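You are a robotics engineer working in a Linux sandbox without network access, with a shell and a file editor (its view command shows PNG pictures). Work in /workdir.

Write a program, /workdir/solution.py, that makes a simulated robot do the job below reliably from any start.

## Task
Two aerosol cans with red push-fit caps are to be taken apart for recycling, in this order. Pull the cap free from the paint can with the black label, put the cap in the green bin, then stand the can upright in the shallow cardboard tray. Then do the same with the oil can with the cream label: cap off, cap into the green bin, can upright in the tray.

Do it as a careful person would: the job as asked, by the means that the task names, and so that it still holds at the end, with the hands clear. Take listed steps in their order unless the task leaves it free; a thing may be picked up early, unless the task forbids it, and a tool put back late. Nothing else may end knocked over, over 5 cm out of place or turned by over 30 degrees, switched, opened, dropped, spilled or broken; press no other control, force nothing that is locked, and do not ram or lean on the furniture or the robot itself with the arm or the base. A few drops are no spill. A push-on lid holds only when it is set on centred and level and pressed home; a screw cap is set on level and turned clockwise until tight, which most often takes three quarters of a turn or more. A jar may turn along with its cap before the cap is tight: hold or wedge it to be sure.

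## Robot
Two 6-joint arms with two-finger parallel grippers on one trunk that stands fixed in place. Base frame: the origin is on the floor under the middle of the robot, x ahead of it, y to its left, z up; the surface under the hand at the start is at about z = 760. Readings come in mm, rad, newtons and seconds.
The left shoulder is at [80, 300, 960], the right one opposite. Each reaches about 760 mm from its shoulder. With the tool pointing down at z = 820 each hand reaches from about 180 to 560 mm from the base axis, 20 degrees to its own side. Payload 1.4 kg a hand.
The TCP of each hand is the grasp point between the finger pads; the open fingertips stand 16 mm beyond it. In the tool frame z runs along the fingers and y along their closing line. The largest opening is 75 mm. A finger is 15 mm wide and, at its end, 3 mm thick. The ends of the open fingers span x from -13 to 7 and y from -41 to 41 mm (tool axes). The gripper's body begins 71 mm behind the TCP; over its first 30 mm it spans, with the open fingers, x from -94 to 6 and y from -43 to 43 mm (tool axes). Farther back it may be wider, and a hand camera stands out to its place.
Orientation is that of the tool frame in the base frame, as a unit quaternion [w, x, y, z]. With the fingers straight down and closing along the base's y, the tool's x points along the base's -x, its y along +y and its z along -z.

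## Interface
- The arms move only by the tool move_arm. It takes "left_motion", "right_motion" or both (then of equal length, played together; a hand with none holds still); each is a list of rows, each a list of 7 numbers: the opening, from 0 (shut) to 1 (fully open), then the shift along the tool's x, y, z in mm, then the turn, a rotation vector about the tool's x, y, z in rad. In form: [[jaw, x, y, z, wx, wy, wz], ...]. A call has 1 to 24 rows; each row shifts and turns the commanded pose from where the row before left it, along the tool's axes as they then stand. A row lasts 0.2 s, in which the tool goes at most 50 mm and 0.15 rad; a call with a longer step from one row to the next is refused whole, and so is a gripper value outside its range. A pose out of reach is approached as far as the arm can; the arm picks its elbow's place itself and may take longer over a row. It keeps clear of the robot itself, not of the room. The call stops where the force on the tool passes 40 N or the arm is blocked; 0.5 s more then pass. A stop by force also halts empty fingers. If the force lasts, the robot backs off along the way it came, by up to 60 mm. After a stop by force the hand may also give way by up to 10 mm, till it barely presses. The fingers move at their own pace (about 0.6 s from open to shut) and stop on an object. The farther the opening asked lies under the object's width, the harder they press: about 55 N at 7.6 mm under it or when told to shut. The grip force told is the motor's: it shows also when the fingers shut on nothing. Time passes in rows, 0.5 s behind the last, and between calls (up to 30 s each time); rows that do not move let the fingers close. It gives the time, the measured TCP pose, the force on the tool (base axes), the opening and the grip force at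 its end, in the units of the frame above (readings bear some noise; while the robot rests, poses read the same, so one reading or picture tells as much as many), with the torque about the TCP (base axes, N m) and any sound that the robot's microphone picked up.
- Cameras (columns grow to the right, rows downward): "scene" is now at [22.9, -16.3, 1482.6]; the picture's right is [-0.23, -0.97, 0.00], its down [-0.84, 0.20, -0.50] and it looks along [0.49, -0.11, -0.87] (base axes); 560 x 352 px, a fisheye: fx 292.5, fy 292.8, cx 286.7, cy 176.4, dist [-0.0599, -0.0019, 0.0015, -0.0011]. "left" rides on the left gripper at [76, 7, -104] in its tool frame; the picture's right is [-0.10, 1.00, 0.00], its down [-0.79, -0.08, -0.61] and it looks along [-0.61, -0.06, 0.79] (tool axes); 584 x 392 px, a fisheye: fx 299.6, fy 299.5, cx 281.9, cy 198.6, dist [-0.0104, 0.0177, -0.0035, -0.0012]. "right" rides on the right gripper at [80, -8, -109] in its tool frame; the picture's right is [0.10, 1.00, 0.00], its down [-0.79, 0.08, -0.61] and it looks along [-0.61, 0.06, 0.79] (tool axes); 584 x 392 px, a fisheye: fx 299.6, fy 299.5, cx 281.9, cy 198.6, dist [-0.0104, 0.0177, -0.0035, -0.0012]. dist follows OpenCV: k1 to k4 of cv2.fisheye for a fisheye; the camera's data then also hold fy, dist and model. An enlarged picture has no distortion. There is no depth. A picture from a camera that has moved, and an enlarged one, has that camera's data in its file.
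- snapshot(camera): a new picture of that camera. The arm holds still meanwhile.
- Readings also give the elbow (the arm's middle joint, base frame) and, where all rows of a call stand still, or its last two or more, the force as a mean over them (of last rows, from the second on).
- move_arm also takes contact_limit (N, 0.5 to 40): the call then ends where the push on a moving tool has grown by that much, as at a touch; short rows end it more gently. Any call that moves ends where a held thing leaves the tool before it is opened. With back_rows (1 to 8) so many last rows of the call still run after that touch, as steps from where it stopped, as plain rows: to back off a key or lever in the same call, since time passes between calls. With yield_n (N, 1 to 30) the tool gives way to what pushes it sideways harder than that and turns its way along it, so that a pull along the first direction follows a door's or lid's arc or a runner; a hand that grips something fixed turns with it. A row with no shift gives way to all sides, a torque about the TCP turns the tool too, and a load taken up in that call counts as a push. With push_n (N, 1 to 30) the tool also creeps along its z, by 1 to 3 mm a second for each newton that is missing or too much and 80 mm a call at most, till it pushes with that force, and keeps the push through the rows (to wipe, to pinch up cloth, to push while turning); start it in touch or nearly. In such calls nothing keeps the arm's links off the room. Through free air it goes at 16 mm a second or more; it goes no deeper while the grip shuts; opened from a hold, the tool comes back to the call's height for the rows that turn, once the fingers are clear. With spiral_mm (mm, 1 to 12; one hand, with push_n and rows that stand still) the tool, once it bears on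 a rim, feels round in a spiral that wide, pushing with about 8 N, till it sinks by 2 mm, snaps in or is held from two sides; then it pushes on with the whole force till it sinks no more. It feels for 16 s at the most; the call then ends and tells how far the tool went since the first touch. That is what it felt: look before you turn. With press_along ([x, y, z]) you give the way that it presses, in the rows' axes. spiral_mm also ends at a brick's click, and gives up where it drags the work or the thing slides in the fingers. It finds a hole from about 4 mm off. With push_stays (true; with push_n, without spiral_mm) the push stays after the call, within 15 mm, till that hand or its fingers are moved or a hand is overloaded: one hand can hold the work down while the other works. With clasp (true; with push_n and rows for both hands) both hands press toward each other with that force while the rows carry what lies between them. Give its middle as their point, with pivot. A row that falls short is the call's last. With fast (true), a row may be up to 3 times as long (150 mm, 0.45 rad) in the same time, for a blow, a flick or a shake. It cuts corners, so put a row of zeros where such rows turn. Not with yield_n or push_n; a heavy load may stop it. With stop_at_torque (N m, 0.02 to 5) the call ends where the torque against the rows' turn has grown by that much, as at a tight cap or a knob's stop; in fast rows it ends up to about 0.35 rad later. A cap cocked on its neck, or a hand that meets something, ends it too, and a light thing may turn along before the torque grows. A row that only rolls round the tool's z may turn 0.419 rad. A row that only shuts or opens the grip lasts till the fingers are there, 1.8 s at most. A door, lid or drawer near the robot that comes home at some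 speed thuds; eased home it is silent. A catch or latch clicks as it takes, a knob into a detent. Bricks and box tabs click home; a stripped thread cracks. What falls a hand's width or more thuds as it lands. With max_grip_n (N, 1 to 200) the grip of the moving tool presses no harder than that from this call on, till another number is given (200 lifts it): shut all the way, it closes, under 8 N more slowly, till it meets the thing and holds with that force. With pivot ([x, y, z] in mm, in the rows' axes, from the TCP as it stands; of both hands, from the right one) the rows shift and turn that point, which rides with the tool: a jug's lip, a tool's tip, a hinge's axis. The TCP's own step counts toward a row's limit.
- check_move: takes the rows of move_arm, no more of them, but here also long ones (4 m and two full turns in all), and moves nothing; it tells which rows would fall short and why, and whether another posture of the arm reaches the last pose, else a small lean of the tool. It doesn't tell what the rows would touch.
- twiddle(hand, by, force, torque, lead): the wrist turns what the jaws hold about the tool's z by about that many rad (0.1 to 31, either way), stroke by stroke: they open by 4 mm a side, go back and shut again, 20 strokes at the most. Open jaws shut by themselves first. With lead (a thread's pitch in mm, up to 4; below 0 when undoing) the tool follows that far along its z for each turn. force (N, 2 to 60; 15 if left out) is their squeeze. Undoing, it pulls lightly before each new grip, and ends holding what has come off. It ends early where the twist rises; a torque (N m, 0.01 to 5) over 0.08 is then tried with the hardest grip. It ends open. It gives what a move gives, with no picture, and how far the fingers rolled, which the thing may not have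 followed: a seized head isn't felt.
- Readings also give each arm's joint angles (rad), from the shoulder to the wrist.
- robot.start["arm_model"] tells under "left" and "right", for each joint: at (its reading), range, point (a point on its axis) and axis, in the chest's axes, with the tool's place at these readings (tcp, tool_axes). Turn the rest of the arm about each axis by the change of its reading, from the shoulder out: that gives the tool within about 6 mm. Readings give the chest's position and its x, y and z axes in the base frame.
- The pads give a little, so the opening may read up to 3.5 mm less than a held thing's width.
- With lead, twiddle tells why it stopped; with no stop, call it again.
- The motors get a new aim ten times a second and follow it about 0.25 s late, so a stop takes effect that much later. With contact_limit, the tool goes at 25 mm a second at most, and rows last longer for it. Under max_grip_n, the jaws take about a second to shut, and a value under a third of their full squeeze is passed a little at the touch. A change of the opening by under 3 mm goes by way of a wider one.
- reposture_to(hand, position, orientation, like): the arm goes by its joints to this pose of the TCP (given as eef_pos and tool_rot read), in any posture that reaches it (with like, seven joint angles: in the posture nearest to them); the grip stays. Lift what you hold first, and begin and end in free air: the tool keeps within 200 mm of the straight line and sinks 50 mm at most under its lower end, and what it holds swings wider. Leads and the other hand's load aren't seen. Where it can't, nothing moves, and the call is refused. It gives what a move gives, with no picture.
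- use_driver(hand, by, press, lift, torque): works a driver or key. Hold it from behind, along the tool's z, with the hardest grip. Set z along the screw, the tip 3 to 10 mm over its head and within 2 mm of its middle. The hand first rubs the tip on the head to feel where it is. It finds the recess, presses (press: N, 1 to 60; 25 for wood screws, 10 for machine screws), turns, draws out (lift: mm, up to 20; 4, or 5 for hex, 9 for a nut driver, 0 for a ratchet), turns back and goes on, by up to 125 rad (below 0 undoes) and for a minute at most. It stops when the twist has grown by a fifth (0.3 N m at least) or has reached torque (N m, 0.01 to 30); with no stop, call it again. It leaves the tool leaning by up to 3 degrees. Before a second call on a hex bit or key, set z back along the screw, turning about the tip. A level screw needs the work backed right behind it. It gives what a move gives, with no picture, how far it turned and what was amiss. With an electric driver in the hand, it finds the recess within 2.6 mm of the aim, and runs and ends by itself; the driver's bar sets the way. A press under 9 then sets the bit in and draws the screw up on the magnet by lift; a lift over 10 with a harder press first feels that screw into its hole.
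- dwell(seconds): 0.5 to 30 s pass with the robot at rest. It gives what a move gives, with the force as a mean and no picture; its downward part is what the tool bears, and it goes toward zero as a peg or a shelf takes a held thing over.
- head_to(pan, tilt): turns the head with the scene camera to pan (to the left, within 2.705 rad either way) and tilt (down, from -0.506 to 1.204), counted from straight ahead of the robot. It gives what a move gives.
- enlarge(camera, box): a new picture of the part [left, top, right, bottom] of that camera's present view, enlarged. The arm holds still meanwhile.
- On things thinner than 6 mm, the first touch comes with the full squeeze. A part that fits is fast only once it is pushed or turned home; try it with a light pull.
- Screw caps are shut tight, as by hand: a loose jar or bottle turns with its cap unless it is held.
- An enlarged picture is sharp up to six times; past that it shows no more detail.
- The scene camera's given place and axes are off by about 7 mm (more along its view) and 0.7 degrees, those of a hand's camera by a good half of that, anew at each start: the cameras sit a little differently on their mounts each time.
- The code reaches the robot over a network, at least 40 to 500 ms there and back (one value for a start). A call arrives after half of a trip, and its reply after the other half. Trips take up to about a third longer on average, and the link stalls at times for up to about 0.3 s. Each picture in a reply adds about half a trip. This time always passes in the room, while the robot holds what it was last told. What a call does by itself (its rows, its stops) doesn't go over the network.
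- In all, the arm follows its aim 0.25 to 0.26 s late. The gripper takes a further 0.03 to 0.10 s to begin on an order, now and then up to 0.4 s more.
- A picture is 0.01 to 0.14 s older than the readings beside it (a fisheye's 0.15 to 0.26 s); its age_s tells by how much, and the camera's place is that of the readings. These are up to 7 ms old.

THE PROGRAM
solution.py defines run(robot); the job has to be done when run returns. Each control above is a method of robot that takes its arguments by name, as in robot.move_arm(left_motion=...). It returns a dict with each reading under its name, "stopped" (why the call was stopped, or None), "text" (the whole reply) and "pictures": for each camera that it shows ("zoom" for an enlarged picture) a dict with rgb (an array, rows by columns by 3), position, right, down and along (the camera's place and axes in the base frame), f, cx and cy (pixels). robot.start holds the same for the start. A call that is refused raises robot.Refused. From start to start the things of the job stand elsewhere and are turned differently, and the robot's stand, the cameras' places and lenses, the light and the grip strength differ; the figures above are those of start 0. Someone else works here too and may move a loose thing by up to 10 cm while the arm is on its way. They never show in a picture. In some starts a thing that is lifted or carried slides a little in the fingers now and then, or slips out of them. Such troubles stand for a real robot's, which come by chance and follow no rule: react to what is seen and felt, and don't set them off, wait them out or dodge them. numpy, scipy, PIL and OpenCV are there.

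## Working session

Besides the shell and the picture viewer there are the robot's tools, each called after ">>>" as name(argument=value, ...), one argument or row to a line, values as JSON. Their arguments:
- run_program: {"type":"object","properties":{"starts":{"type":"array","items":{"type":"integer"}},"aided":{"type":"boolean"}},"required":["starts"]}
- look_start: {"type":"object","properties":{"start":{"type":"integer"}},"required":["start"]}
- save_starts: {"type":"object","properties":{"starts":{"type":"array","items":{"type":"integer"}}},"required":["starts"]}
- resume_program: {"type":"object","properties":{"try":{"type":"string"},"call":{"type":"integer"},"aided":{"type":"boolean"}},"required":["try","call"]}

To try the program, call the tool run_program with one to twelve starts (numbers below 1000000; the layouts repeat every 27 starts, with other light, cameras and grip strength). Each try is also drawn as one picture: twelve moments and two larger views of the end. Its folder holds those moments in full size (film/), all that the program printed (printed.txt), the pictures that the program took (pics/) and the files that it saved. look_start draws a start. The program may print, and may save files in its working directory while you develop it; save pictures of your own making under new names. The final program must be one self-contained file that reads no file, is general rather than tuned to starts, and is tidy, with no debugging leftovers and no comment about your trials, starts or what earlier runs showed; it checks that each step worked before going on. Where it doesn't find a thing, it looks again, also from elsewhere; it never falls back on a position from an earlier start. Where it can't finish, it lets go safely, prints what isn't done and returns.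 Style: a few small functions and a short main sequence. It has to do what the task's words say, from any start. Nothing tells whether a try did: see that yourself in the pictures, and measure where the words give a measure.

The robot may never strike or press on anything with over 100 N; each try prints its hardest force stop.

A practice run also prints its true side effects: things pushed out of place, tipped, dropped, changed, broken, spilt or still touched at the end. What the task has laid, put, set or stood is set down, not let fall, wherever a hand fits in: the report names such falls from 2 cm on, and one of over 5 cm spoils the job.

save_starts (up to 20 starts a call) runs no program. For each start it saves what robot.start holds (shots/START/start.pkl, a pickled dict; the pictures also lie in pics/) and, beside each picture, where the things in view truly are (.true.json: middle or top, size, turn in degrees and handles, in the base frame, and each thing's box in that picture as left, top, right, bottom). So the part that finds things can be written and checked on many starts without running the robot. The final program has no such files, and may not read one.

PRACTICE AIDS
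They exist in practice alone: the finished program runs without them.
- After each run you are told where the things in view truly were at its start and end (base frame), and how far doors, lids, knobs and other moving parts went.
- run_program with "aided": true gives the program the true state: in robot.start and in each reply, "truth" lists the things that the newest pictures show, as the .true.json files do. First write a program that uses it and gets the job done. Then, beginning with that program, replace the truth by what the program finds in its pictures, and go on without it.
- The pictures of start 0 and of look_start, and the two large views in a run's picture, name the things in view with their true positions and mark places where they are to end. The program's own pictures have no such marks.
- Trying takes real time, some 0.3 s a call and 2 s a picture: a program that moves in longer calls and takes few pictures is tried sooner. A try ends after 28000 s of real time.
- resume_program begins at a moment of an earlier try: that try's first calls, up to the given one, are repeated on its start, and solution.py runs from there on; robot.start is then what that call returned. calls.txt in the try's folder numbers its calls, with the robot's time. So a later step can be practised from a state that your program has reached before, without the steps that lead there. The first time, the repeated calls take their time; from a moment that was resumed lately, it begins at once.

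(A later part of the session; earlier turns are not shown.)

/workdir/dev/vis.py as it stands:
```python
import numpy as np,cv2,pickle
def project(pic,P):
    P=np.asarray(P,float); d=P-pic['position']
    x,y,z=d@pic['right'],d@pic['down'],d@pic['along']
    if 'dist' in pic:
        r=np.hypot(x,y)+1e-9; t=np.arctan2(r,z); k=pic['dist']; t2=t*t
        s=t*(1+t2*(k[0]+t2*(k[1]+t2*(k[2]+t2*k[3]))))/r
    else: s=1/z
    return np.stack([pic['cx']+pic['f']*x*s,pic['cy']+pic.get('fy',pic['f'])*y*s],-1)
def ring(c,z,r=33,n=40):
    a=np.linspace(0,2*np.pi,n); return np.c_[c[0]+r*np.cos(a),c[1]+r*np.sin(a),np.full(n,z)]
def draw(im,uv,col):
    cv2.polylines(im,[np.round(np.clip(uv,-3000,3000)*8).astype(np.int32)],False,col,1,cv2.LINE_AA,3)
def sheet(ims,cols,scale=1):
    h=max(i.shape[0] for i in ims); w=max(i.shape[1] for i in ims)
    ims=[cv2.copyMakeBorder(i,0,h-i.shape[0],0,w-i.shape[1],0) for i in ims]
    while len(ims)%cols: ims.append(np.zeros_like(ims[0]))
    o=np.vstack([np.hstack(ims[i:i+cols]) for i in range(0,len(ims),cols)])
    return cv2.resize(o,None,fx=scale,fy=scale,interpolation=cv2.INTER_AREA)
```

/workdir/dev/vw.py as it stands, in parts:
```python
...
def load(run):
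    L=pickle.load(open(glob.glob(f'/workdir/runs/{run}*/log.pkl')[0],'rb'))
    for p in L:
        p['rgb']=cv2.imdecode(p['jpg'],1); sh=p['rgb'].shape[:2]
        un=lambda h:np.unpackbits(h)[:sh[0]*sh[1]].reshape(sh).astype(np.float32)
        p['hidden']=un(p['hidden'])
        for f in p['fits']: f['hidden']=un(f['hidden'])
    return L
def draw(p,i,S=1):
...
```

```bash
cd /workdir/dev; cat p5_robot.py p6_see.py
```

```text
# ---------------------------------------------------------------- the robot

class Arm:
    """One arm: its readings, its commanded pose, and its load with the tool's pose on it."""

    def __init__(self, cell, hand):
        self.cell, self.hand = cell, hand
        self.jaw, self.load, self.grip = 1.0, None, None
        self.lens_shift, self.lens_score = np.zeros(3), 0.0
        self.read(cell.robot.start)
        self.command = self.tool

    def read(self, reply):
        axes = Rotation.from_quat(np.roll(reply[f"{self.hand}_tool_rot"], -1)).as_matrix()
        self.tool = make_pose(np.array(reply[f"{self.hand}_eef_pos"]), axes)
        self.opening = reply[f"{self.hand}_opening"]
        if self.load:
            self.load.pose = self.tool @ inverse(self.grip)

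    def load_points(self):
        return carry(inverse(self.grip), self.load.hull()) if self.load else None

    def solids(self):
        return [arm_balls(self.hand, posture_of(self.hand, self.tool))] + (self.load.solids() if self.load else [])

    def holds_foot(self):
        return self.grip is FOOT_GRIP

    def send(self, steps):
        """Runs steps of the commanded pose as the rows of one call."""
        rows = np.c_[np.full(len(steps), self.jaw), steps[:, :3, 3], Rotation.from_matrix(steps[:, :3, :3]).as_rotvec()]
        for step in steps:
            self.command = self.command @ step
        reply = self.cell.call("move_arm", **{f"{self.hand}_motion": rows.tolist()})
        if reply["stopped"]:
            self.command = self.tool
            raise Trouble(f"the {self.hand} arm stopped: {reply['stopped']}")

    def steer(self, commands, pace=46.0):
        """Takes the commanded pose through poses, starting and ending gently; pace is mm a row."""
        poses = np.array([self.command, *commands])
        turns = Rotation.from_matrix(poses[:, :3, :3])
        rows = np.maximum(norm(np.diff(poses[:, :3, 3], axis=0)), 330 * (turns[:-1].inv() * turns[1:]).magnitude()) / pace
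        marks = np.r_[0, np.cumsum(rows + 1e-6)]
        calls = int(marks[-1] / 15) + 1
        share = np.linspace(0, 1, int(1.5 * marks[-1] / calls) + 2)
        for call in range(calls):
            at = np.minimum((call + share * share * (3 - 2 * share)) / calls, 1) * marks[-1]
            positions = np.stack([np.interp(at, marks, poses[:, i, 3]) for i in range(3)], -1)
            path = make_pose(positions, Slerp(marks, turns)(at).as_matrix())
            self.send(inverse(path[:-1]) @ path[1:])

    def follow(self, tools, pace=30.0):
        """Takes the tool through poses, with the command as far off them as it now has to be."""
        tools = np.array(tools)
        self.steer(make_pose(tools[:, :3, 3] + self.command[:3, 3] - self.tool[:3, 3],
                             self.command[:3, :3] @ self.tool[:3, :3].T @ tools[:, :3, :3]), pace)

    def settle(self, goal, within=1.5):
        """Goes straight to a pose and takes up what the soft joints leave."""
        for _ in range(4):
            self.follow([goal])
            if norm(goal[:3, 3] - self.tool[:3, 3]) < within and abs(goal - self.tool)[:3, :3].max() < within / 80:
                return

    def travel(self, goal):
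        self.follow(plan_route(self.cell, self, goal)[1:], 34.0 if self.load else 46.0)
        self.settle(goal, within=6)

    def take(self, thing, grip):
        """Shuts the fingers on a thing and checks the grip by its width."""
        self.jaw = 0.0
        self.send(shift(z=[0]))
        if self.opening < (42 if thing.kind == "cap" else 62):
            self.let_go()
            raise Trouble(f"the {self.hand} hand missed the {thing.name}")
        self.load, self.grip = thing, grip
        thing.pose = self.tool @ inverse(grip)

    def let_go(self):
        self.jaw, self.load, self.grip = 1.0, None, None
        self.send(shift(z=[0]))

    def look(self):
        """A picture of the hand's camera, placed by the fingers in it, with the hand left out."""
        self.cell.call("dwell", seconds=0.5)
        picture = self.cell.snapshot(self.hand)
        if self.jaw == 1 and self.lens_score < 1.0:
            score, _, numbers = fit(picture, "dark", finger_outline, lambda x, y, z: self.tool @ shift(-x, -y, -z),
                                    scatter(0, [3.5, 2.5, 4], 600), 1.5)
            if score > max(self.lens_score, 0.6):
                self.lens_shift, self.lens_score = numbers, score
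        picture["position"] = picture["position"] + self.tool[:3, :3] @ self.lens_shift
        finger = np.vstack([FINGER_EDGE, [[7, 26, -64], [7, 0, -64]]]) + [0, self.opening / 2, 0]
        for side in (1, -1):
            hide(picture, carry(self.tool, finger * [1, side, 1]))
        hide(picture, carry(self.tool, vec(*grid([7, -60], np.linspace(-62, 62, 7), [-57, -100]))))
        return picture


class Cell:
    """The robot and all that it knows of its surroundings."""

    def __init__(self, robot):
        self.robot = robot
        self.arms = [Arm(self, hand) for hand in SIDE]
        self.bin = Box("green bin", (235, 150, 125), front=65, floor=4, green=True)
        self.tray = Box("tray", (385, 385, 72), front=72, floor=7, green=False)
        self.jobs = [(Thing("paint can", "capped", 147, 199, True), Thing("paint can's cap", "cap", 46, 51, True)),
                     (Thing("oil can", "capped", 130, 176, False), Thing("oil can's cap", "cap", 41, 46, True))]
        self.table, self.scene_shift, self.heard = None, np.zeros(3), ""

    def call(self, control, **arguments):
        """Uses a control that gives readings, and notices a load that is gone."""
        try:
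            reply = getattr(self.robot, control)(**arguments)
        except self.robot.Refused as refusal:
            raise Trouble(f"{control} was refused: {refusal}") from refusal
        self.heard += "".join(line for line in reply["text"].splitlines() if "heard" in line)
        for arm in self.arms:
            arm.read(reply)
        for arm in self.arms:
            if arm.load and arm.opening < 35:
                thing, arm.load, arm.grip, arm.command = arm.load, None, None, arm.tool
                raise Trouble(f"the {thing.name} slipped out of the {arm.hand} hand")
        return reply

    def snapshot(self, camera):
        picture = dict(self.robot.snapshot(camera=camera)["pictures"][camera])
        picture["position"] = np.array(picture["position"]) + (self.scene_shift if camera == "scene" else 0)
        picture["hidden"] = np.zeros(picture["rgb"].shape[:2], np.float32)
        return picture

    def other(self, arm):
        return self.arms[arm is self.arms[0]]

    def carriers(self, thing):
        return [arm for arm in self.arms if arm.load is thing]

    def loose_things(self):
        """The cans, and the caps that are off, unless a hand holds them."""
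        things = [can for can, _ in self.jobs] + [cap for can, cap in self.jobs if can.kind == "bare"]
        return [thing for thing in things if not self.carriers(thing)]

    def solids(self, but=None):
        """What stands on the table, but for one thing; all of the room there while some is unseen."""
        things = [self.bin, self.tray, *[thing for thing in self.loose_things() if thing is not but]]
        if any(thing.pose is None for thing in things):
            return [Solid(shift(z=TABLE), (2000, 2000), 0, 200)]
        return [solid for thing in things for solid in thing.solids()]

    def table_depth(self, points):
        """How far inside the table's edge points lie."""
        return -(points[..., :2] @ self.table[:, :2].T + self.table[:, 2]).max(-1)


# ---------------------------------------------------------------- looking

PARKED = np.array([1.55, 200, 270, 2.3, 0, 0])
REACHING = np.array([0.0, 380, 270, 2.1, 0, 0])
VIEWS = [(PARKED, 0.0), (REACHING, 0.7), (REACHING, -0.7), (PARKED, 0.6), (PARKED, -0.6)]
SEEN = {"capped": 0.55, "bare": 0.3, "cap": 0.6}


def standing(x, y, yaw=0.0):
    return shift(x, y, TABLE) @ turn("z", yaw)


def find_box(picture, box, points):
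    """Finds a box near its last place, or else round any of these points."""
    colour, least = ("green", 0.45) if box.green else ("dark", 0.28)
    score = 0
    if box.pose is not None:
        seeds = scatter([*box.pose[:2, 3], np.arctan2(box.pose[1, 0], box.pose[0, 0])], [12, 12, 0.04])
        score, pose, _ = fit(picture, colour, box.outline, standing, seeds, [6, 6, 0.03], blur=2)
    if score < least and len(points):
        fits = []
        for yaw in np.arange(0, 2 * np.pi if box.green else np.pi / 2, np.pi / 4 if box.green else np.pi / 16):
            count = 500 if box.green else 3000
            seeds = np.c_[points[rng.integers(len(points), size=count), :2], rng.normal(yaw, 0.2 if box.green else 0.06, count)]
            fits.append(fit(picture, colour, box.outline, standing, seeds, [14, 14, 0.06], blur=4))
        score, pose, _ = max(fits, key=lambda found: found[0])
    if score >= least:
        box.pose = pose
    return score >= least


def find_boxes(cell, picture):
    """Finds the table's edge, the bin and the tray; tells whether all were there."""
    brown, green = patches(picture, "brown", 5000), patches(picture, "green", 300)
    if not brown:
        return False
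    table = on_level(picture, brown[0], TABLE)
    if cell.table is None:
        cell.table = ConvexHull(table[:, :2]).equations
    greens = np.vstack([np.zeros((0, 3)), *[on_level(picture, patch, TABLE + 70) for patch in green[:2]]])
    return all([find_box(picture, cell.bin, greens[cell.table_depth(greens) > 0]),
                find_box(picture, cell.tray, table[cell.table_depth(table) > 120])])


def label_fits(picture, thing, pose):
    """Whether the thing is red under its rim just where it should be."""
    eye = carry(inverse(pose), picture["position"][None])[0]
    angle, level = grid(np.arctan2(eye[1], eye[0]) + np.linspace(-0.8, 0.8, 7), thing.rim - np.array([8, 12, 16]))
    points = carry(pose[None], vec(RADIUS * np.cos(angle), RADIUS * np.sin(angle), level))
    return (sample(tint(picture, "red"), project(picture, points)).mean() > 0.4) == thing.banded


def find_thing(cell, picture, thing, anywhere):
    """Finds a thing as it last stood; with anywhere, also standing or lying at any red patch."""
    def lying(x, y, yaw):
        return shift(x, y, TABLE + RADIUS + 2) @ turn("z", yaw) @ turn("y", np.pi / 2) @ shift(z=-thing.rim / 2)

    searches = []
    if thing.pose is not None:
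        searches.append((standing, scatter(thing.pose[:2, 3], [40, 40] if anywhere else [10, 10], 600), [8, 8]))
    for patch in patches(picture, "red") if anywhere else []:
        red_at = 25 if thing.kind == "cap" else thing.rim if thing.banded or thing.kind == "capped" else 15
        upright, flat = on_level(picture, patch, TABLE + red_at), on_level(picture, patch, TABLE + RADIUS)
        if len(upright) and cell.table_depth(upright.mean(0)) > -40:
            searches.append((standing, scatter(upright.mean(0)[:2], [30, 30], 600), [8, 8]))
        if len(flat) and cell.table_depth(flat.mean(0)) > -40 and thing.pose is not None:
            searches.append((lying, scatter([*flat.mean(0)[:2], 0], [thing.rim / 3, thing.rim / 3, 3], 4000), [8, 8, 0.15]))
    fits = [fit(picture, "red", thing.outline, *found, blur=2.5) for found in searches]
    fits = [found for found in fits if found[0] > SEEN[thing.kind] and label_fits(picture, thing, found[1])]
    if fits:
        thing.pose = max(fits, key=lambda found: found[0])[1]
        hide(picture, carry(thing.pose, thing.hull()))
    return bool(fits)


def look_round(cell, pan=0.0):
    """A picture of the scene camera, with the arms' loads left out."""
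    cell.call("head_to", pan=pan, tilt=0.9)
    cell.call("dwell", seconds=0.5)
    picture = cell.snapshot("scene")
    for arm in cell.arms:
        if arm.load:
            hide(picture, carry(arm.load.pose, arm.load.hull()), rim=6)
    return picture


def park(arm, posture=PARKED):
    goal = tool_at(arm.hand, posture * [SIDE[arm.hand], 1, 1, 1, 1, 1])
    if norm(goal[:3, 3] - arm.tool[:3, 3]) > 30:
        arm.travel(goal)


def survey(cell):
    """Finds the boxes and all loose things, from as many views as it takes."""
    missing, boxes_seen = [thing for thing in cell.loose_things() if not (thing.kind == "cap" and thing.done)], False
    for posture, pan in VIEWS:
        for arm in cell.arms:
            if not arm.load:
                park(arm, posture)
        picture = look_round(cell, pan)
        boxes_seen = boxes_seen or find_boxes(cell, picture)
        if cell.table is None:
            continue
        for anywhere in (False, True):
            for thing in cell.loose_things():
                if thing not in missing:
                    hide(picture, carry(thing.pose, thing.hull()))
                elif find_thing(cell, picture, thing, anywhere):
                    missing.remove(thing)
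                    thing.done = thing.done and thing.upright() and cell.tray.depth(thing.middle()) > 0
        if boxes_seen and not missing:
            return
    raise Trouble("can't find the " + " or the ".join([thing.name for thing in missing] or ["bin or the tray"]))


def sight(arm, thing, pose, grip, doubt):
    """The pose of a thing that should be near a pose, as the hand's camera sees it."""
    def place(x, y, z, about_x, about_y):
        return pose @ shift(x, y, z) @ tip(grip[:3, 3], about_x, about_y)

    spread = np.array([doubt, doubt, 0.7 * doubt, 0.02 + doubt / 400, 0.02 + doubt / 400])
    score, seen, _ = fit(arm.look(), "red", thing.outline, place, scatter(0, spread, 3000), spread / 2, blur=2 + doubt / 3)
    if score < SEEN[thing.kind]:
        raise Trouble(f"the {thing.name} is not where it was")
    return seen


def sight_bin(cell, arm):
    """Places the bin, and with it the scene camera, as a hand over it sees it."""
    def place(x, y, z, yaw, about_x, about_y):
        return tip(arm.tool[:3, 3], about_x, about_y) @ shift(x, y, z) @ cell.bin.pose @ turn("z", yaw)

    picture, spread = arm.look(), np.array([12, 12, 6, 0.04, 0.03, 0.03])
    hide(picture, carry(arm.load.pose, arm.load.hull()), rim=6)
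    score, _, numbers = fit(picture, "green", cell.bin.outline, place, scatter(0, spread, 4000), spread / 2, blur=7)
    if score < 0.3:
        raise Trouble("the bin is not where it was")
    cell.scene_shift[:2] += numbers[:2]
    return shift(*numbers[:3]) @ cell.bin.pose @ turn("z", numbers[3])


def sight_cap(cell, arm, cap):
    """Finds a cap in the bin as the red there that no other cap accounts for."""
    picture = arm.look()
    points = on_level(picture, (tint(picture, "red") > 0.5) & (picture["hidden"] == 0), TABLE + 35)
    points = points[cell.bin.depth(points) > 0]
    for _, each in cell.jobs:
        points = points[norm(points - each.middle()) > 45] if each.done else points
    if len(points) < 300:
        raise Trouble(f"the {cap.name} does not show in the bin")
    return standing(*np.median(points, 0)[:2])
```

```bash
cd /workdir/dev; cat p7_steps.py dbg.py vw.py sub.py
```

```text
# ---------------------------------------------------------------- the steps

def grasp(arm, thing, tool, grip):
    """Comes up to a thing, corrects the aim by the hand's camera and takes hold."""
    pose = tool @ inverse(grip)
    arm.travel(tool @ shift(z=-STAND_OFF))
    pose = sight(arm, thing, pose, grip, doubt=14)
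    for _ in range(3):
        arm.settle(pose @ grip @ shift(z=-45))
        pose = sight(arm, thing, pose, grip, doubt=4)
        miss = (inverse(arm.tool) @ pose @ grip)[:2, 3]
        if np.all(abs(miss) < [5, 2.5]):
            break
    arm.settle(pose @ grip @ shift(z=-22))
    arm.settle(pose @ grip)
    arm.take(thing, grip)


def bin_ease(cell, arm):
    """How well an arm reaches into the bin, from 0 to 1."""
    cap = cell.jobs[0][1]
    return np.clip(plan_bin(cell, arm, replace(cap), shift(z=cap.height / 2) @ aim(0, 0.8))[1] / 0.25, 0, 1)


def tray_ease(cell, arm, can):
    """For each way to grip a bare can, how well an arm then reaches into the tray, from 0 to 1."""
    return np.clip(plan_tray(cell, arm, can, grips(replace(can, kind="bare")))[1] / 0.6, 0, 1)


def onward_ease(cell, arm, thing):
    """How well an arm can do all that is still to be done with a thing."""
    if thing.kind == "bare":
        return tray_ease(cell, arm, thing)[:, None]
    return bin_ease(cell, arm) + (0.5 * tray_ease(cell, arm, thing).max() if thing.kind == "capped" else 0)


def pick_up(cell, thing):
    """Lifts a thing with the free hand that suits it and its goal best."""
    ways, plans = grips(thing), []
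    for arm in cell.arms:
        tools, eases = reach(arm, thing.pose, ways, cell.solids(thing))
        if not arm.load and eases.max() > 0:
            near = 1 - norm(thing.middle() - MOUNT[arm.hand][:3, 3]) / 1000
            merits = (eases > 0) * (6 * np.minimum(eases, 0.3) + eases + near + 2 * onward_ease(cell, arm, thing))
            best = best_index(merits)
            plans.append((merits[best], arm, tools[best], ways[best[0]]))
    if not plans:
        raise Trouble(f"no free hand can grip the {thing.name}")
    _, arm, tool, grip = max(plans, key=lambda plan: plan[0])
    make_room(cell, arm, tool @ shift(z=[0, -STAND_OFF]))
    grasp(arm, thing, tool, grip)
    arm.follow([shift(z=OVER_TABLE + 15) @ arm.tool])
    return arm


def join_hands(cell, carrier, ways):
    """Brings the carrier's load to the other hand, which grips it in the first way that it can."""
    taker = cell.other(carrier)
    for way in ways:
        merit, held, taken = plan_meeting(cell, carrier, way)
        if merit > 0:
            park(taker)
            carrier.travel(held)
            return grasp(taker, carrier.load, carrier.tool @ inverse(held) @ taken, way)
    raise Trouble(f"the hands can't meet at the {carrier.load.name}")


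def pull_cap(cell, can, cap):
    """Pulls the cap along the can's axis till it is clear of the nozzle."""
    holder, puller = sorted(cell.arms, key=lambda arm: arm.grip[2, 3])
    axis, relaxed, cell.heard = can.pose[:3, 2].copy(), puller.command, ""
    apart = (puller.tool - holder.tool)[:3, 3] @ axis
    for _ in range(10):
        puller.steer([shift(*20 * axis) @ puller.command], pace=10)
        gained = (puller.tool - holder.tool)[:3, 3] @ axis - apart
        if can.kind == "capped" and ("pop" in cell.heard or gained > 45):
            puller.load, puller.grip = cap, shift(z=cap.height - can.height) @ puller.grip
            can.kind, can.height = "bare", can.rim + 32
        if gained > 65:
            return
    puller.steer([relaxed])
    raise Trouble(f"the {can.name}'s cap does not come off")


def hand_over(cell, giver):
    """The other hand takes a bare can by its top, and the giver lets go of its foot."""
    can, taker = giver.load, cell.other(giver)
    if not taker.load:
        join_hands(cell, giver, grips(can)[np.argsort(-tray_ease(cell, taker, can), kind="stable")])
    level = giver.tool
    taker.steer([shift(z=15) @ taker.command])
    giver.steer([level])
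    giver.let_go()
    giver.follow([shift(z=-10) @ level @ shift(z=-STAND_OFF)])
    return taker


def set_down(arm, goal):
    """Lowers the load toward a tool pose till it rests on something, and lets go."""
    for step in range(16):
        height = arm.tool[2, 3] - goal[2, 3]
        down = np.clip(height - 12, 7, 24)
        arm.follow([shift(z=height - down) @ goal])
        if step and height - (arm.tool[2, 3] - goal[2, 3]) < 0.4 * down or height < -25:
            break
    height = arm.tool[2, 3] - goal[2, 3]
    if abs(height) > 20:
        arm.follow([shift(z=OVER_TRAY) @ goal])
        raise Trouble(f"the {arm.load.name} did not come to rest where it should")
    arm.steer([shift(z=-2) @ arm.tool])
    arm.let_go()


def stand(arm, goal, rise):
    """Stands the load down at a tool pose and draws the hand back."""
    arm.travel(shift(z=rise) @ goal)
    set_down(arm, goal)
    arm.follow([arm.tool @ shift(z=-STAND_OFF)])


def make_room(cell, arm, tools):
    """Gets the other arm out of the way of these tool poses."""
    other, balls = cell.other(arm), arm_balls(arm.hand, posture_of(arm.hand, tools))
    if other.load:
        other.travel(plan_aside(cell, other, Balls(balls.centres.reshape(-1, 3), np.tile(balls.radii, len(tools)))))
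    else:
        park(other)


def relay(cell, arm, taker):
    """Stands the arm's load on the table for the taker."""
    goal = plan_relay(cell, arm, taker)
    make_room(cell, arm, shift(z=[0, OVER_TABLE]) @ goal)
    stand(arm, goal, OVER_TABLE)


def put_in_bin(cell, arm, goal):
    """Sets the held cap on the bin's floor and checks that it is there."""
    cap = arm.load
    make_room(cell, arm, shift(z=[0, OVER_BIN, OVER_BIN + 50]) @ goal)
    arm.travel(shift(z=OVER_BIN) @ goal)
    seen = sight_bin(cell, arm)
    goal, cell.bin.pose = seen @ inverse(cell.bin.pose) @ goal, shift(z=TABLE - seen[2, 3]) @ seen
    arm.settle(shift(z=OVER_BIN) @ goal, within=3)
    set_down(arm, goal)
    arm.follow([shift(z=OVER_BIN) @ goal])
    cap.pose, cap.done = sight_cap(cell, arm, cap), True


def uncap(cell, can, cap):
    """Takes the cap off, after passing the can on if only the other hand reaches the bin."""
    arm = (cell.carriers(can) or [pick_up(cell, can)])[0]
    other = cell.other(arm)
    if not other.load and not arm.holds_foot():
        if arm.grip[2, 3] < can.rim:
            return relay(cell, arm, arm)
        if bin_ease(cell, arm) < 0.5 * bin_ease(cell, other):
            return relay(cell, arm, other)
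    if not other.load:
        join_hands(cell, arm, grips(can) if arm.holds_foot() else [FOOT_GRIP])
    return pull_cap(cell, can, cap)


def bin_cap(cell, cap):
    arm = (cell.carriers(cap) or [pick_up(cell, cap)])[0]
    goal, easy = plan_bin(cell, arm, cap, arm.grip)
    if easy > 0:
        put_in_bin(cell, arm, goal)
    else:
        relay(cell, arm, cell.other(arm))


def stand_in_tray(cell, can):
    arms = cell.carriers(can) or [pick_up(cell, can)]
    arm = min(arms, key=lambda each: each.grip[2, 3])
    if arm.holds_foot():
        arm = hand_over(cell, arm)
    park(cell.other(arm))
    find_box(look_round(cell), cell.tray, [])
    (goal,), (easy,) = plan_tray(cell, arm, can, arm.grip[None])
    if easy < 0.25 * tray_ease(cell, cell.other(arm), can).max():
        relay(cell, arm, cell.other(arm))
    elif easy > 0:
        stand(arm, goal, OVER_TRAY)
        can.done = True
    else:
        relay(cell, arm, arm)


def recycle(cell, can, cap):
    """Takes one can through its steps, from wherever it has got to."""
    for _ in range(10):
        if can.kind == "capped":
            uncap(cell, can, cap)
        elif not cap.done:
            bin_cap(cell, cap)
        elif not can.done:
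            stand_in_tray(cell, can)


def withdraw(cell, arm):
    """Opens an empty hand and draws it up or back, whichever way is clearest."""
    if arm.jaw < 1:
        arm.let_go()
    ups, backs = grid([0, 50, 110], [0, 50, 100])
    shares = np.linspace(0.25, 1, 4)[:, None]
    tools = shift(z=shares * ups) @ arm.tool @ shift(z=-shares * backs)
    postures = posture_of(arm.hand, tools)
    gaps = clearance(arm.hand, postures, [*cell.solids(), *cell.other(arm).solids()])
    merits = np.minimum(gaps, 40).mean(0) - (ups + backs) / 50 - 1000 * (slack(postures).min(0) < 0)
    arm.follow([tools[-1, merits.argmax()]])


def unfinished(cell):
    return [(can, cap) for can, cap in cell.jobs if not (can.done and cap.done)]


def run(robot):
    cell = Cell(robot)
    for _ in range(8):
        try:
            cell.call("dwell", seconds=1.0)
            for arm in cell.arms:
                if not arm.load:
                    withdraw(cell, arm)
            survey(cell)
            if not unfinished(cell):
                return print("Both caps are in the bin and both cans stand in the tray.")
            recycle(cell, *unfinished(cell)[0])
        except Trouble as trouble:
            print(trouble)
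    return print("Not done")


# ================================================================ debugging only
import pickle, time, traceback
np.set_printoptions(precision=1, suppress=True, linewidth=200)
_out, _fits, _state = open("out.txt", "w"), [], {}
def log(*a):
    _print(f"{_state.get('clock', 0):6.1f}", *a, file=_out, flush=True)
def _short(a):
    if isinstance(a, Arm): return a.hand
    if isinstance(a, (Thing, Box)): return a.name
    if isinstance(a, np.ndarray) and a.shape == (4, 4): return f"{a[:3, 3].round()}p{np.degrees(np.arcsin(np.clip(-a[2, 2], -1, 1))):.0f}"
    return ""
def _wrap(name):
    inner = globals()[name]
    def outer(*a, **k):
        log(name, *filter(None, map(_short, a)))
        return inner(*a, **k)
    globals()[name] = outer
for _name in "survey grasp pull_cap hand_over set_down relay put_in_bin stand withdraw".split(): _wrap(_name)
_call = Cell.call
def _logged_call(self, control, **k):
    robot = self.robot
    class Spy:
        Refused = robot.Refused
        def __getattr__(s, n):
            def f(**kk):
                r = getattr(robot, n)(**kk); _state["clock"] = r["clock"]; _state["reply"] = r; return r
            return f
    self.robot = Spy()
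    try:
        return _call(self, control, **k)
    finally:
        self.robot = robot
        r = _state["reply"]
        extra = [l for l in r["text"].split("\n") if l.strip() and not l.startswith(("left", "right", "chest", "head", "clock"))]
        for arm in self.arms:
            rows = k.get(arm.hand + "_motion")
            if rows:
                rot = np.degrees(Rotation.from_matrix(arm.command[:3, :3] @ arm.tool[:3, :3].T).as_rotvec())
                log("   mv", arm.hand[0], len(rows), arm.tool[:3, 3], "off", (arm.command - arm.tool)[:3, 3], rot, "F", np.array(r[arm.hand + "_force"]).round(), "op", arm.opening)
        if extra: log("   TEXT", extra)
Cell.call = _logged_call
_snapshot = Cell.snapshot
def _logged_snapshot(self, camera):
    robot = self.robot
    class Spy:
        def snapshot(s, **k):
            r = robot.snapshot(**k); _state["truth"] = r.get("truth"); return r
    self.robot = Spy()
    try: picture = _snapshot(self, camera)
    finally: self.robot = robot
    picture.update(truth=_state["truth"], camera=camera, clock=_state.get("clock"), tools={a.hand: a.tool for a in self.arms}, fits=[])
    _fits.append(picture)
    return picture
Cell.snapshot = _logged_snapshot
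_fit = fit
def fit(picture, colour, outline, place, seeds, spread, blur=3.0):
    score, pose, numbers = _fit(picture, colour, outline, place, seeds, spread, blur)
    who = getattr(outline, "__self__", None)
    name = f"{who.name}/{getattr(who, 'kind', '')}" if who else "fingers"
    o = outline(picture["position"], pose[None])
    picture["fits"].append(dict(name=name, score=score, pose=pose, numbers=numbers, hidden=picture["hidden"] > 0, start=place(*seeds.mean(0)[:, None])[0],
                                uv=project(picture, o[0])[0][(o[2][0] + abs(o[3][0])) > 0]))
    if picture["camera"] != "scene" or score > 0.28:
        log("  fit", len(_fits) - 1, picture["camera"], name, f"{score:.2f}", np.where(abs(seeds.std(0)) < 1, np.degrees(numbers), numbers))
    return score, pose, numbers
_print = print
def print(*a):
    log("PRINT", *a); _print(*a)
_run = run
def run(robot):
    t0 = time.process_time()
    try: _run(robot)
    except Exception: log(traceback.format_exc()); _print(traceback.format_exc()[-600:])
    finally:
        for p in _fits:
            p["jpg"] = cv2.imencode(".jpg", p.pop("rgb"), [1, 96, cv2.IMWRITE_JPEG_SAMPLING_FACTOR, 0x111111])[1]
            p["hidden"] = np.packbits(p["hidden"] > 0)
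            for f in p["fits"]: f["hidden"] = np.packbits(f["hidden"])
        pickle.dump(_fits, open("log.pkl", "wb")); log("cpu", time.process_time() - t0)
import sys,glob,pickle,numpy as np,cv2
from vis import sheet
def load(run):
    L=pickle.load(open(glob.glob(f'/workdir/runs/{run}*/log.pkl')[0],'rb'))
    for p in L:
        p['rgb']=cv2.imdecode(p['jpg'],1); sh=p['rgb'].shape[:2]
        un=lambda h:np.unpackbits(h)[:sh[0]*sh[1]].reshape(sh).astype(np.float32)
        p['hidden']=un(p['hidden'])
        for f in p['fits']: f['hidden']=un(f['hidden'])
    return L
def draw(p,i,S=1):
    im=cv2.resize((255*(p['rgb'][:,:,::-1]/255.)**.75).astype(np.uint8),None,fx=S,fy=S); best={}
    for f in p['fits']:
        if f['score']>best.get(f['name'],{'score':-9})['score']: best[f['name']]=f
    for k,f in enumerate(best.values()):
        col=[(0,255,0),(255,255,0),(0,255,255),(255,0,255),(255,128,0),(0,128,255)][k%6]
        for uv in f['uv']: cv2.circle(im,tuple(np.round(((np.clip(uv,-99,999)+.5)*S-.5)*4).astype(int)),4,col,-1,cv2.LINE_AA,2)
        cv2.putText(im,f"{i} {f['name']} {f['score']:.2f}",(5,15+15*k),0,.45,col)
    return im
if __name__=='__main__':
    ims=[]
    for a in sys.argv[1:]:
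        run,idx=a.split(':'); L=load(run)
        ims+=[draw(L[i],i) for i in (range(len(L)) if not idx else eval(f'np.r_[{idx.replace("-",":")}]')) if i<len(L)]
    cv2.imwrite('/workdir/pics/a.png',sheet(ims,3 if len(ims)<10 else 4,1 if len(ims)<10 else .8))
def sub(f,a,b):
    s=open(f).read(); assert s.count(a)>=1,(f,a); open(f,'w').write(s.replace(a,b))
def between(f,a,b,new):
    s=open(f).read(); i=s.index(a); j=s.index(b,i) if b else len(s); open(f,'w').write(s[:i]+new+s[j:])
```

```bash
cd /workdir; cat runs/013_start0/out.txt | cut -c1-200; ls runs/013_start0
```

```text
   1.6 withdraw left
   3.3    mv l 6 [305.9 300.7 989.8] off [0.5 0.2 4.9] [ 0.1 -0.8  0.1] F [-3.  0. -3.] op 74.9
   3.3 withdraw right
   4.1    mv r 1 [ 498.2 -302.   876.6] off [-0.   0.1  0. ] [0.1 0.  0. ] F [-0. -0.  0.] op 74.9
   4.1 survey
   9.2    mv l 19 [  66.8  594.6 1091. ] off [-0.1  0.1 -0. ] [ 0.1 -0.2  0.2] F [1. 2. 4.] op 74.9
   9.9    mv l 1 [  66.3  594.5 1085.5] off [-0.2  0.4  0.7] [0.6 0.2 0.3] F [0. 1. 3.] op 74.9
  13.8    mv r 13 [ 325.5 -464.2 1115. ] off [ 0.1 -0.6  1.5] [ 0.  -0.6 -0.1] F [ 3. -1.  3.] op 74.9
  17.0    mv r 13 [  67.2 -594.  1084.8] off [-1.1 -0.8  1.4] [ 0.2  0.4 -0.4] F [ 2. -0. -0.] op 74.9
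  17.7    mv r 1 [  65.9 -594.4 1086.3] off [-0.8 -1.2  1.3] [ 0.1  0.3 -0.3] F [-0.  2. -3.] op 74.9
  20.0   fit 0 scene green bin/ 0.48 [464.6 -47.5  -7. ]
  20.0   fit 0 scene green bin/ 1.05 [460.7  -3.1  84.6]
  20.0   fit 0 scene green bin/ 1.07 [460.6  -3.1  84.6]
  20.0   fit 0 scene green bin/ 1.04 [460.8  -3.1  84.6]
  20.0   fit 0 scene green bin/ 0.52 [415.6 -41.5 173.3]
  20.0   fit 0 scene green bin/ 0.79 [460.2 -13.5 266.2]
  20.0   fit 0 scene green bin/ 0.82 [460.5 -13.8 266.2]
  20.0   fit 0 scene green bin/ 0.78 [460.6 -13.5 266.3]
  20.0   fit 0 scene tray/ 0.37 [810.2 -69.4  14.6]
  20.0   fit 0 scene tray/ 0.41 [810.2 -69.6  14.6]
  20.0   fit 0 scene tray/ 0.40 [810.2 -69.3  15. ]
  20.0   fit 0 scene tray/ 0.35 [810.  -69.1  15.1]
  20.0   fit 0 scene paint can/capped 1.25 [ 451.8 -296.5]
  20.0   fit 0 scene paint can/capped 0.79 [439.2 330. ]
  20.0   fit 0 scene paint can/capped 0.77 [439.3 330. ]
  20.0   fit 0 scene oil can/capped 1.19 [457.9 344.9]
  20.0   fit 0 scene oil can/capped 1.17 [457.8 345. ]
  20.0 grasp right paint can [ 452. -297.  935.]p50 [  0.   0. 175.]p50
  28.6    mv r 17 [ 379.6 -298.1 1013.1] off [3.9 0.4 3.4] [-0.1 -0.5  0.1] F [-2.  1.  0.] op 74.9
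  29.4    mv r 1 [ 384.3 -296.5 1015.3] off [3.9 0.3 3.5] [ 0.1 -0.7  0.1] F [-6. -1. -4.] op 74.9
  30.4   fit 1 right fingers 1.00 [3.6 3.5 2. ]
  30.4   fit 1 right paint can/capped 1.35 [-13.5  -3.7   3.7   0.4  -3.9]
  32.1    mv r 3 [ 410.8 -298.4  979.7] off [ 0.2 -1.8 -5.1] [0.3 0.5 0.3] F [-1.  0.  2.] op 74.9
  32.8    mv r 1 [ 407.4 -301.5  968.9] off [-0.1 -0.7 -2.9] [0.  0.5 0.2] F [1. 0. 3.] op 74.9
  33.6    mv r 1 [ 406.3 -301.6  968.1] off [0.7 0.4 0.1] [0.2 0.2 0.2] F [-1. -1. -0.] op 74.9
  34.3    mv r 1 [ 405.9 -300.1  968.2] off [1.9 0.1 3. ] [ 0.3 -0.2 -0. ] F [-3. -1. -3.] op 74.9
  35.4   fit 2 right fingers 1.06 [3.8 3.8 2.2]
  35.4   fit 2 right paint can/capped 1.12 [-0.5  1.3 -0.2  0.4 -0.5]
  36.8    mv r 2 [ 422.5 -299.6  959. ] off [ 1.8  0.6 -1.9] [ 0.3  0.  -0. ] F [-1. -0.  2.] op 74.9
  37.5    mv r 1 [ 424.5 -299.3  956.2] off [-0.2  0.7 -4. ] [0.2 0.7 0. ] F [ 0. -1.  2.] op 74.9
  38.3    mv r 1 [ 423.2 -298.9  954.3] off [-1.   0.5 -4.1] [0.2 0.9 0.2] F [-0. -1.  2.] op 74.9
  39.2    mv r 2 [ 433.6 -298.5  934. ] off [3.2 0.  0.3] [ 0.3 -0.1  0.3] F [-2. -0.  0.] op 74.9
  40.0    mv r 1 [ 437.4 -299.4  936.8] off [3.6 0.5 1.9] [ 0.4 -0.3  0.3] F [-6.  0. -2.] op 74.9
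  40.7    mv r 1 [ 438.2 -299.3  937.8] off [3.2 0.9 2.5] [ 0.2 -0.5  0.3] F [-3.  1. -1.] op 74.9
  42.1    mv r 1 [ 438.2 -299.3  937.9] off [3.2 0.9 2.4] [ 0.4 -0.5  0.2] F [-3.  0.  0.] op 64.8
  43.5    mv r 4 [ 428.9 -299.1  981.2] off [12.5  0.7 24.1] [ 0.3 -4.9  0.1] F [ 0.  0. -6.] op 64.8
  48.5    mv r 12 [ 427.8 -294.6 1057.9] off [ 9.7  0.3 15.6] [ 1.  -3.5  1.1] F [-5.  2. -7.] op 64.8
  49.3    mv r 1 [ 426.6 -296.4 1051.8] off [ 8.2  1.7 13.1] [ 0.8 -3.2  1. ] F [-1.  1. -4.] op 64.8
  49.3 grasp left paint can [ 427. -296.  919.]p-0 [ 0.  0. 42.]p-0
  54.3    mv l 18 [ 381.1  294.  1029.7] off [-0.3 -1.  -2.6] [ 0.3  0.3 -0.1] F [-0.  1.  2.] op 74.9
  58.5    mv l 18 [ 365.9 -208.5  922.5] off [-1.6 -3.  -2.5] [-0.3 -0.1 -0.2] F [-2.  6.  3.] op 74.9
  59.2    mv l 1 [ 364.5 -212.6  917.3] off [-1.9 -2.6 -1.1] [-0.4 -0.1 -0.1] F [-1.  4.  4.] op 74.9
  60.3   fit 3 left fingers 1.32 [ 10.4   3.3 -14.8]
  60.3   fit 3 left paint can/capped 0.73 [  5.2 -13.6   8.7  -4.2  -1.4]
  62.1    mv l 4 [ 392.9 -273.5  932.4] off [-2.1 -1.5 -7.6] [ 0.4  0.6 -0. ] F [-2.  6.  2.] op 74.9
  62.8    mv l 1 [ 392.3 -273.1  925.8] off [-1.9 -0.9 -7.1] [0.5 0.8 0.2] F [-1.  3.  3.] op 74.9
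  63.9   fit 4 left paint can/capped 0.56 [-1.3  0.6 -0.2  0.4  0. ]
  65.1    mv l 2 [ 404.2 -289.4  927.6] off [-0.2 -0.8 -8.3] [ 0.8  0.4 -0.1] F [-4.  6.  2.] op 74.9
  65.9    mv l 1 [ 405.5 -289.9  926.1] off [ 0.3 -0.4 -7.8] [ 1.   0.3 -0.2] F [-4.  7.  2.] op 74.9
  66.8    mv l 2 [ 419.6 -306.7  927.6] off [-0.1 -0.7 -8.3] [ 1.   0.2 -0. ] F [-5.  8.  2.] op 74.9
  68.3    mv l 1 [ 420.6 -306.   927.4] off [-1.1 -1.4 -8.1] [ 0.7  0.2 -0.5] F [-4.  5.  2.] op 65.1
  68.3 pull_cap paint can paint can's cap
  69.6    mv r 4 [ 433.6 -294.7 1082.4] off [1.8 1.  2.5] [0.7 0.1 0.6] F [-3.  1. -4.] op 64.8
  69.6    TEXT ['heard: pop']
  69.6 put_in_bin right [448. 108. 804.]p58
  69.6 Traceback (most recent call last):
  File "solution.py", line 1261, in run
    try: _run(robot)
         ~~~~^^^^^^^
  File "solution.py", line 1184, in run
    recycle(cell, *unfinished(cell)[0])
    ~~~~~~~^^^^^^^^^^^^^^^^^^^^^^^^^^^^
  File "solution.py", line 1151, in recycle
    bin_cap(cell, cap)
    ~~~~~~~^^^^^^^^^^^
  File "solution.py", line 1123, in bin_cap
    put_in_bin(cell, arm, goal)
    ~~~~~~~~~~^^^^^^^^^^^^^^^^^
  File "solution.py", line 1205, in outer
    return inner(*a, **k)
  File "solution.py", line 1095, in put_in_bin
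    make_room(cell, arm, shift(z=[0, OVER_BIN, OVER_BIN + 50]) @ goal)
    ~~~~~~~~~^^^^^^^^^^^^^^^^^^^^^^^^^^^^^^^^^^^^^^^^^^^^^^^^^^^^^^^^^
  File "solution.py", line 1080, in make_room
    other.travel(plan_aside(cell, other, Balls(balls.centres.reshape(-1, 3), np.tile(balls.radii, len(tools)))))
    ~~~~~~~~~~~~^^^^^^^^^^^^^^^^^^^^^^^^^^^^^^^^^^^^^^^^^^^^^^^^^^^^^^^^^^^^^^^^^^^^^^^^^^^^^^^^^^^^^^^^^^^^^^^^
  File "solution.py", line 713, in travel
    self.follow(plan_route(self.cell, self, goal)[1:], 34.0 if self.load else 46.0)
                ~~~~~~~~~~^^^^^^^^^^^^^^^^^^^^^^^
  File "solution.py", line 640, in plan_route
    postures = path(search(merit, seeds, spread / 2, rounds=4 + daring, brood=80 * daring)[1], 60)
                    ~~~~~~^^^^^^^^^^^^^^^^^^^^^^^^^^^^^^^^^^^^^^^^^^^^^^^^^^^^^^^^^^^^^^^^
  File "solution.py", line 92, in search
    merits = np.concatenate([merit(part, stage) for part in np.array_split(trials, 1 + len(trials) // 1500)])
                             ~~~~~^^^^^^^^^^^^^
  File "solution.py", line 630, in merit
    gaps = clearance(arm.hand, postures, solids, load)
  File "solution.py", line 463, in clearance
    gap = np.minimum(gap, (solid.gap(points) - radii).min(-1))
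                           ~~~~~~~~~^^^^^^^^
  File "solution.py", line 298, in gap
    x, y, z = np.tensordot(self.pose[:3, :3], points - self.pose[:3, 3], (0, -1)).astype(np.float32)
                           ~~~~~~~~~^^^^^^^^
TypeError: 'NoneType' object is not subscriptable

  69.6 cpu 11.668248296
calls.txt
film
film.png
log.pkl
out.txt
pics
printed.txt
solution.py
```

```bash
cd /workdir/dev; cat > vz.py <<'E'
import sys,cv2,numpy as np
from vw import *
ims=[]
for a in sys.argv[1:]:
    run,idx=a.split(':'); L=load(run)
    ims+=[draw(L[int(i)],i,2) for i in idx.split(',')]
cv2.imwrite('/workdir/pics/a.png',sheet(ims,2,.85))
E
python vz.py 013:3,4,1,2
```

```text
(no output)
```

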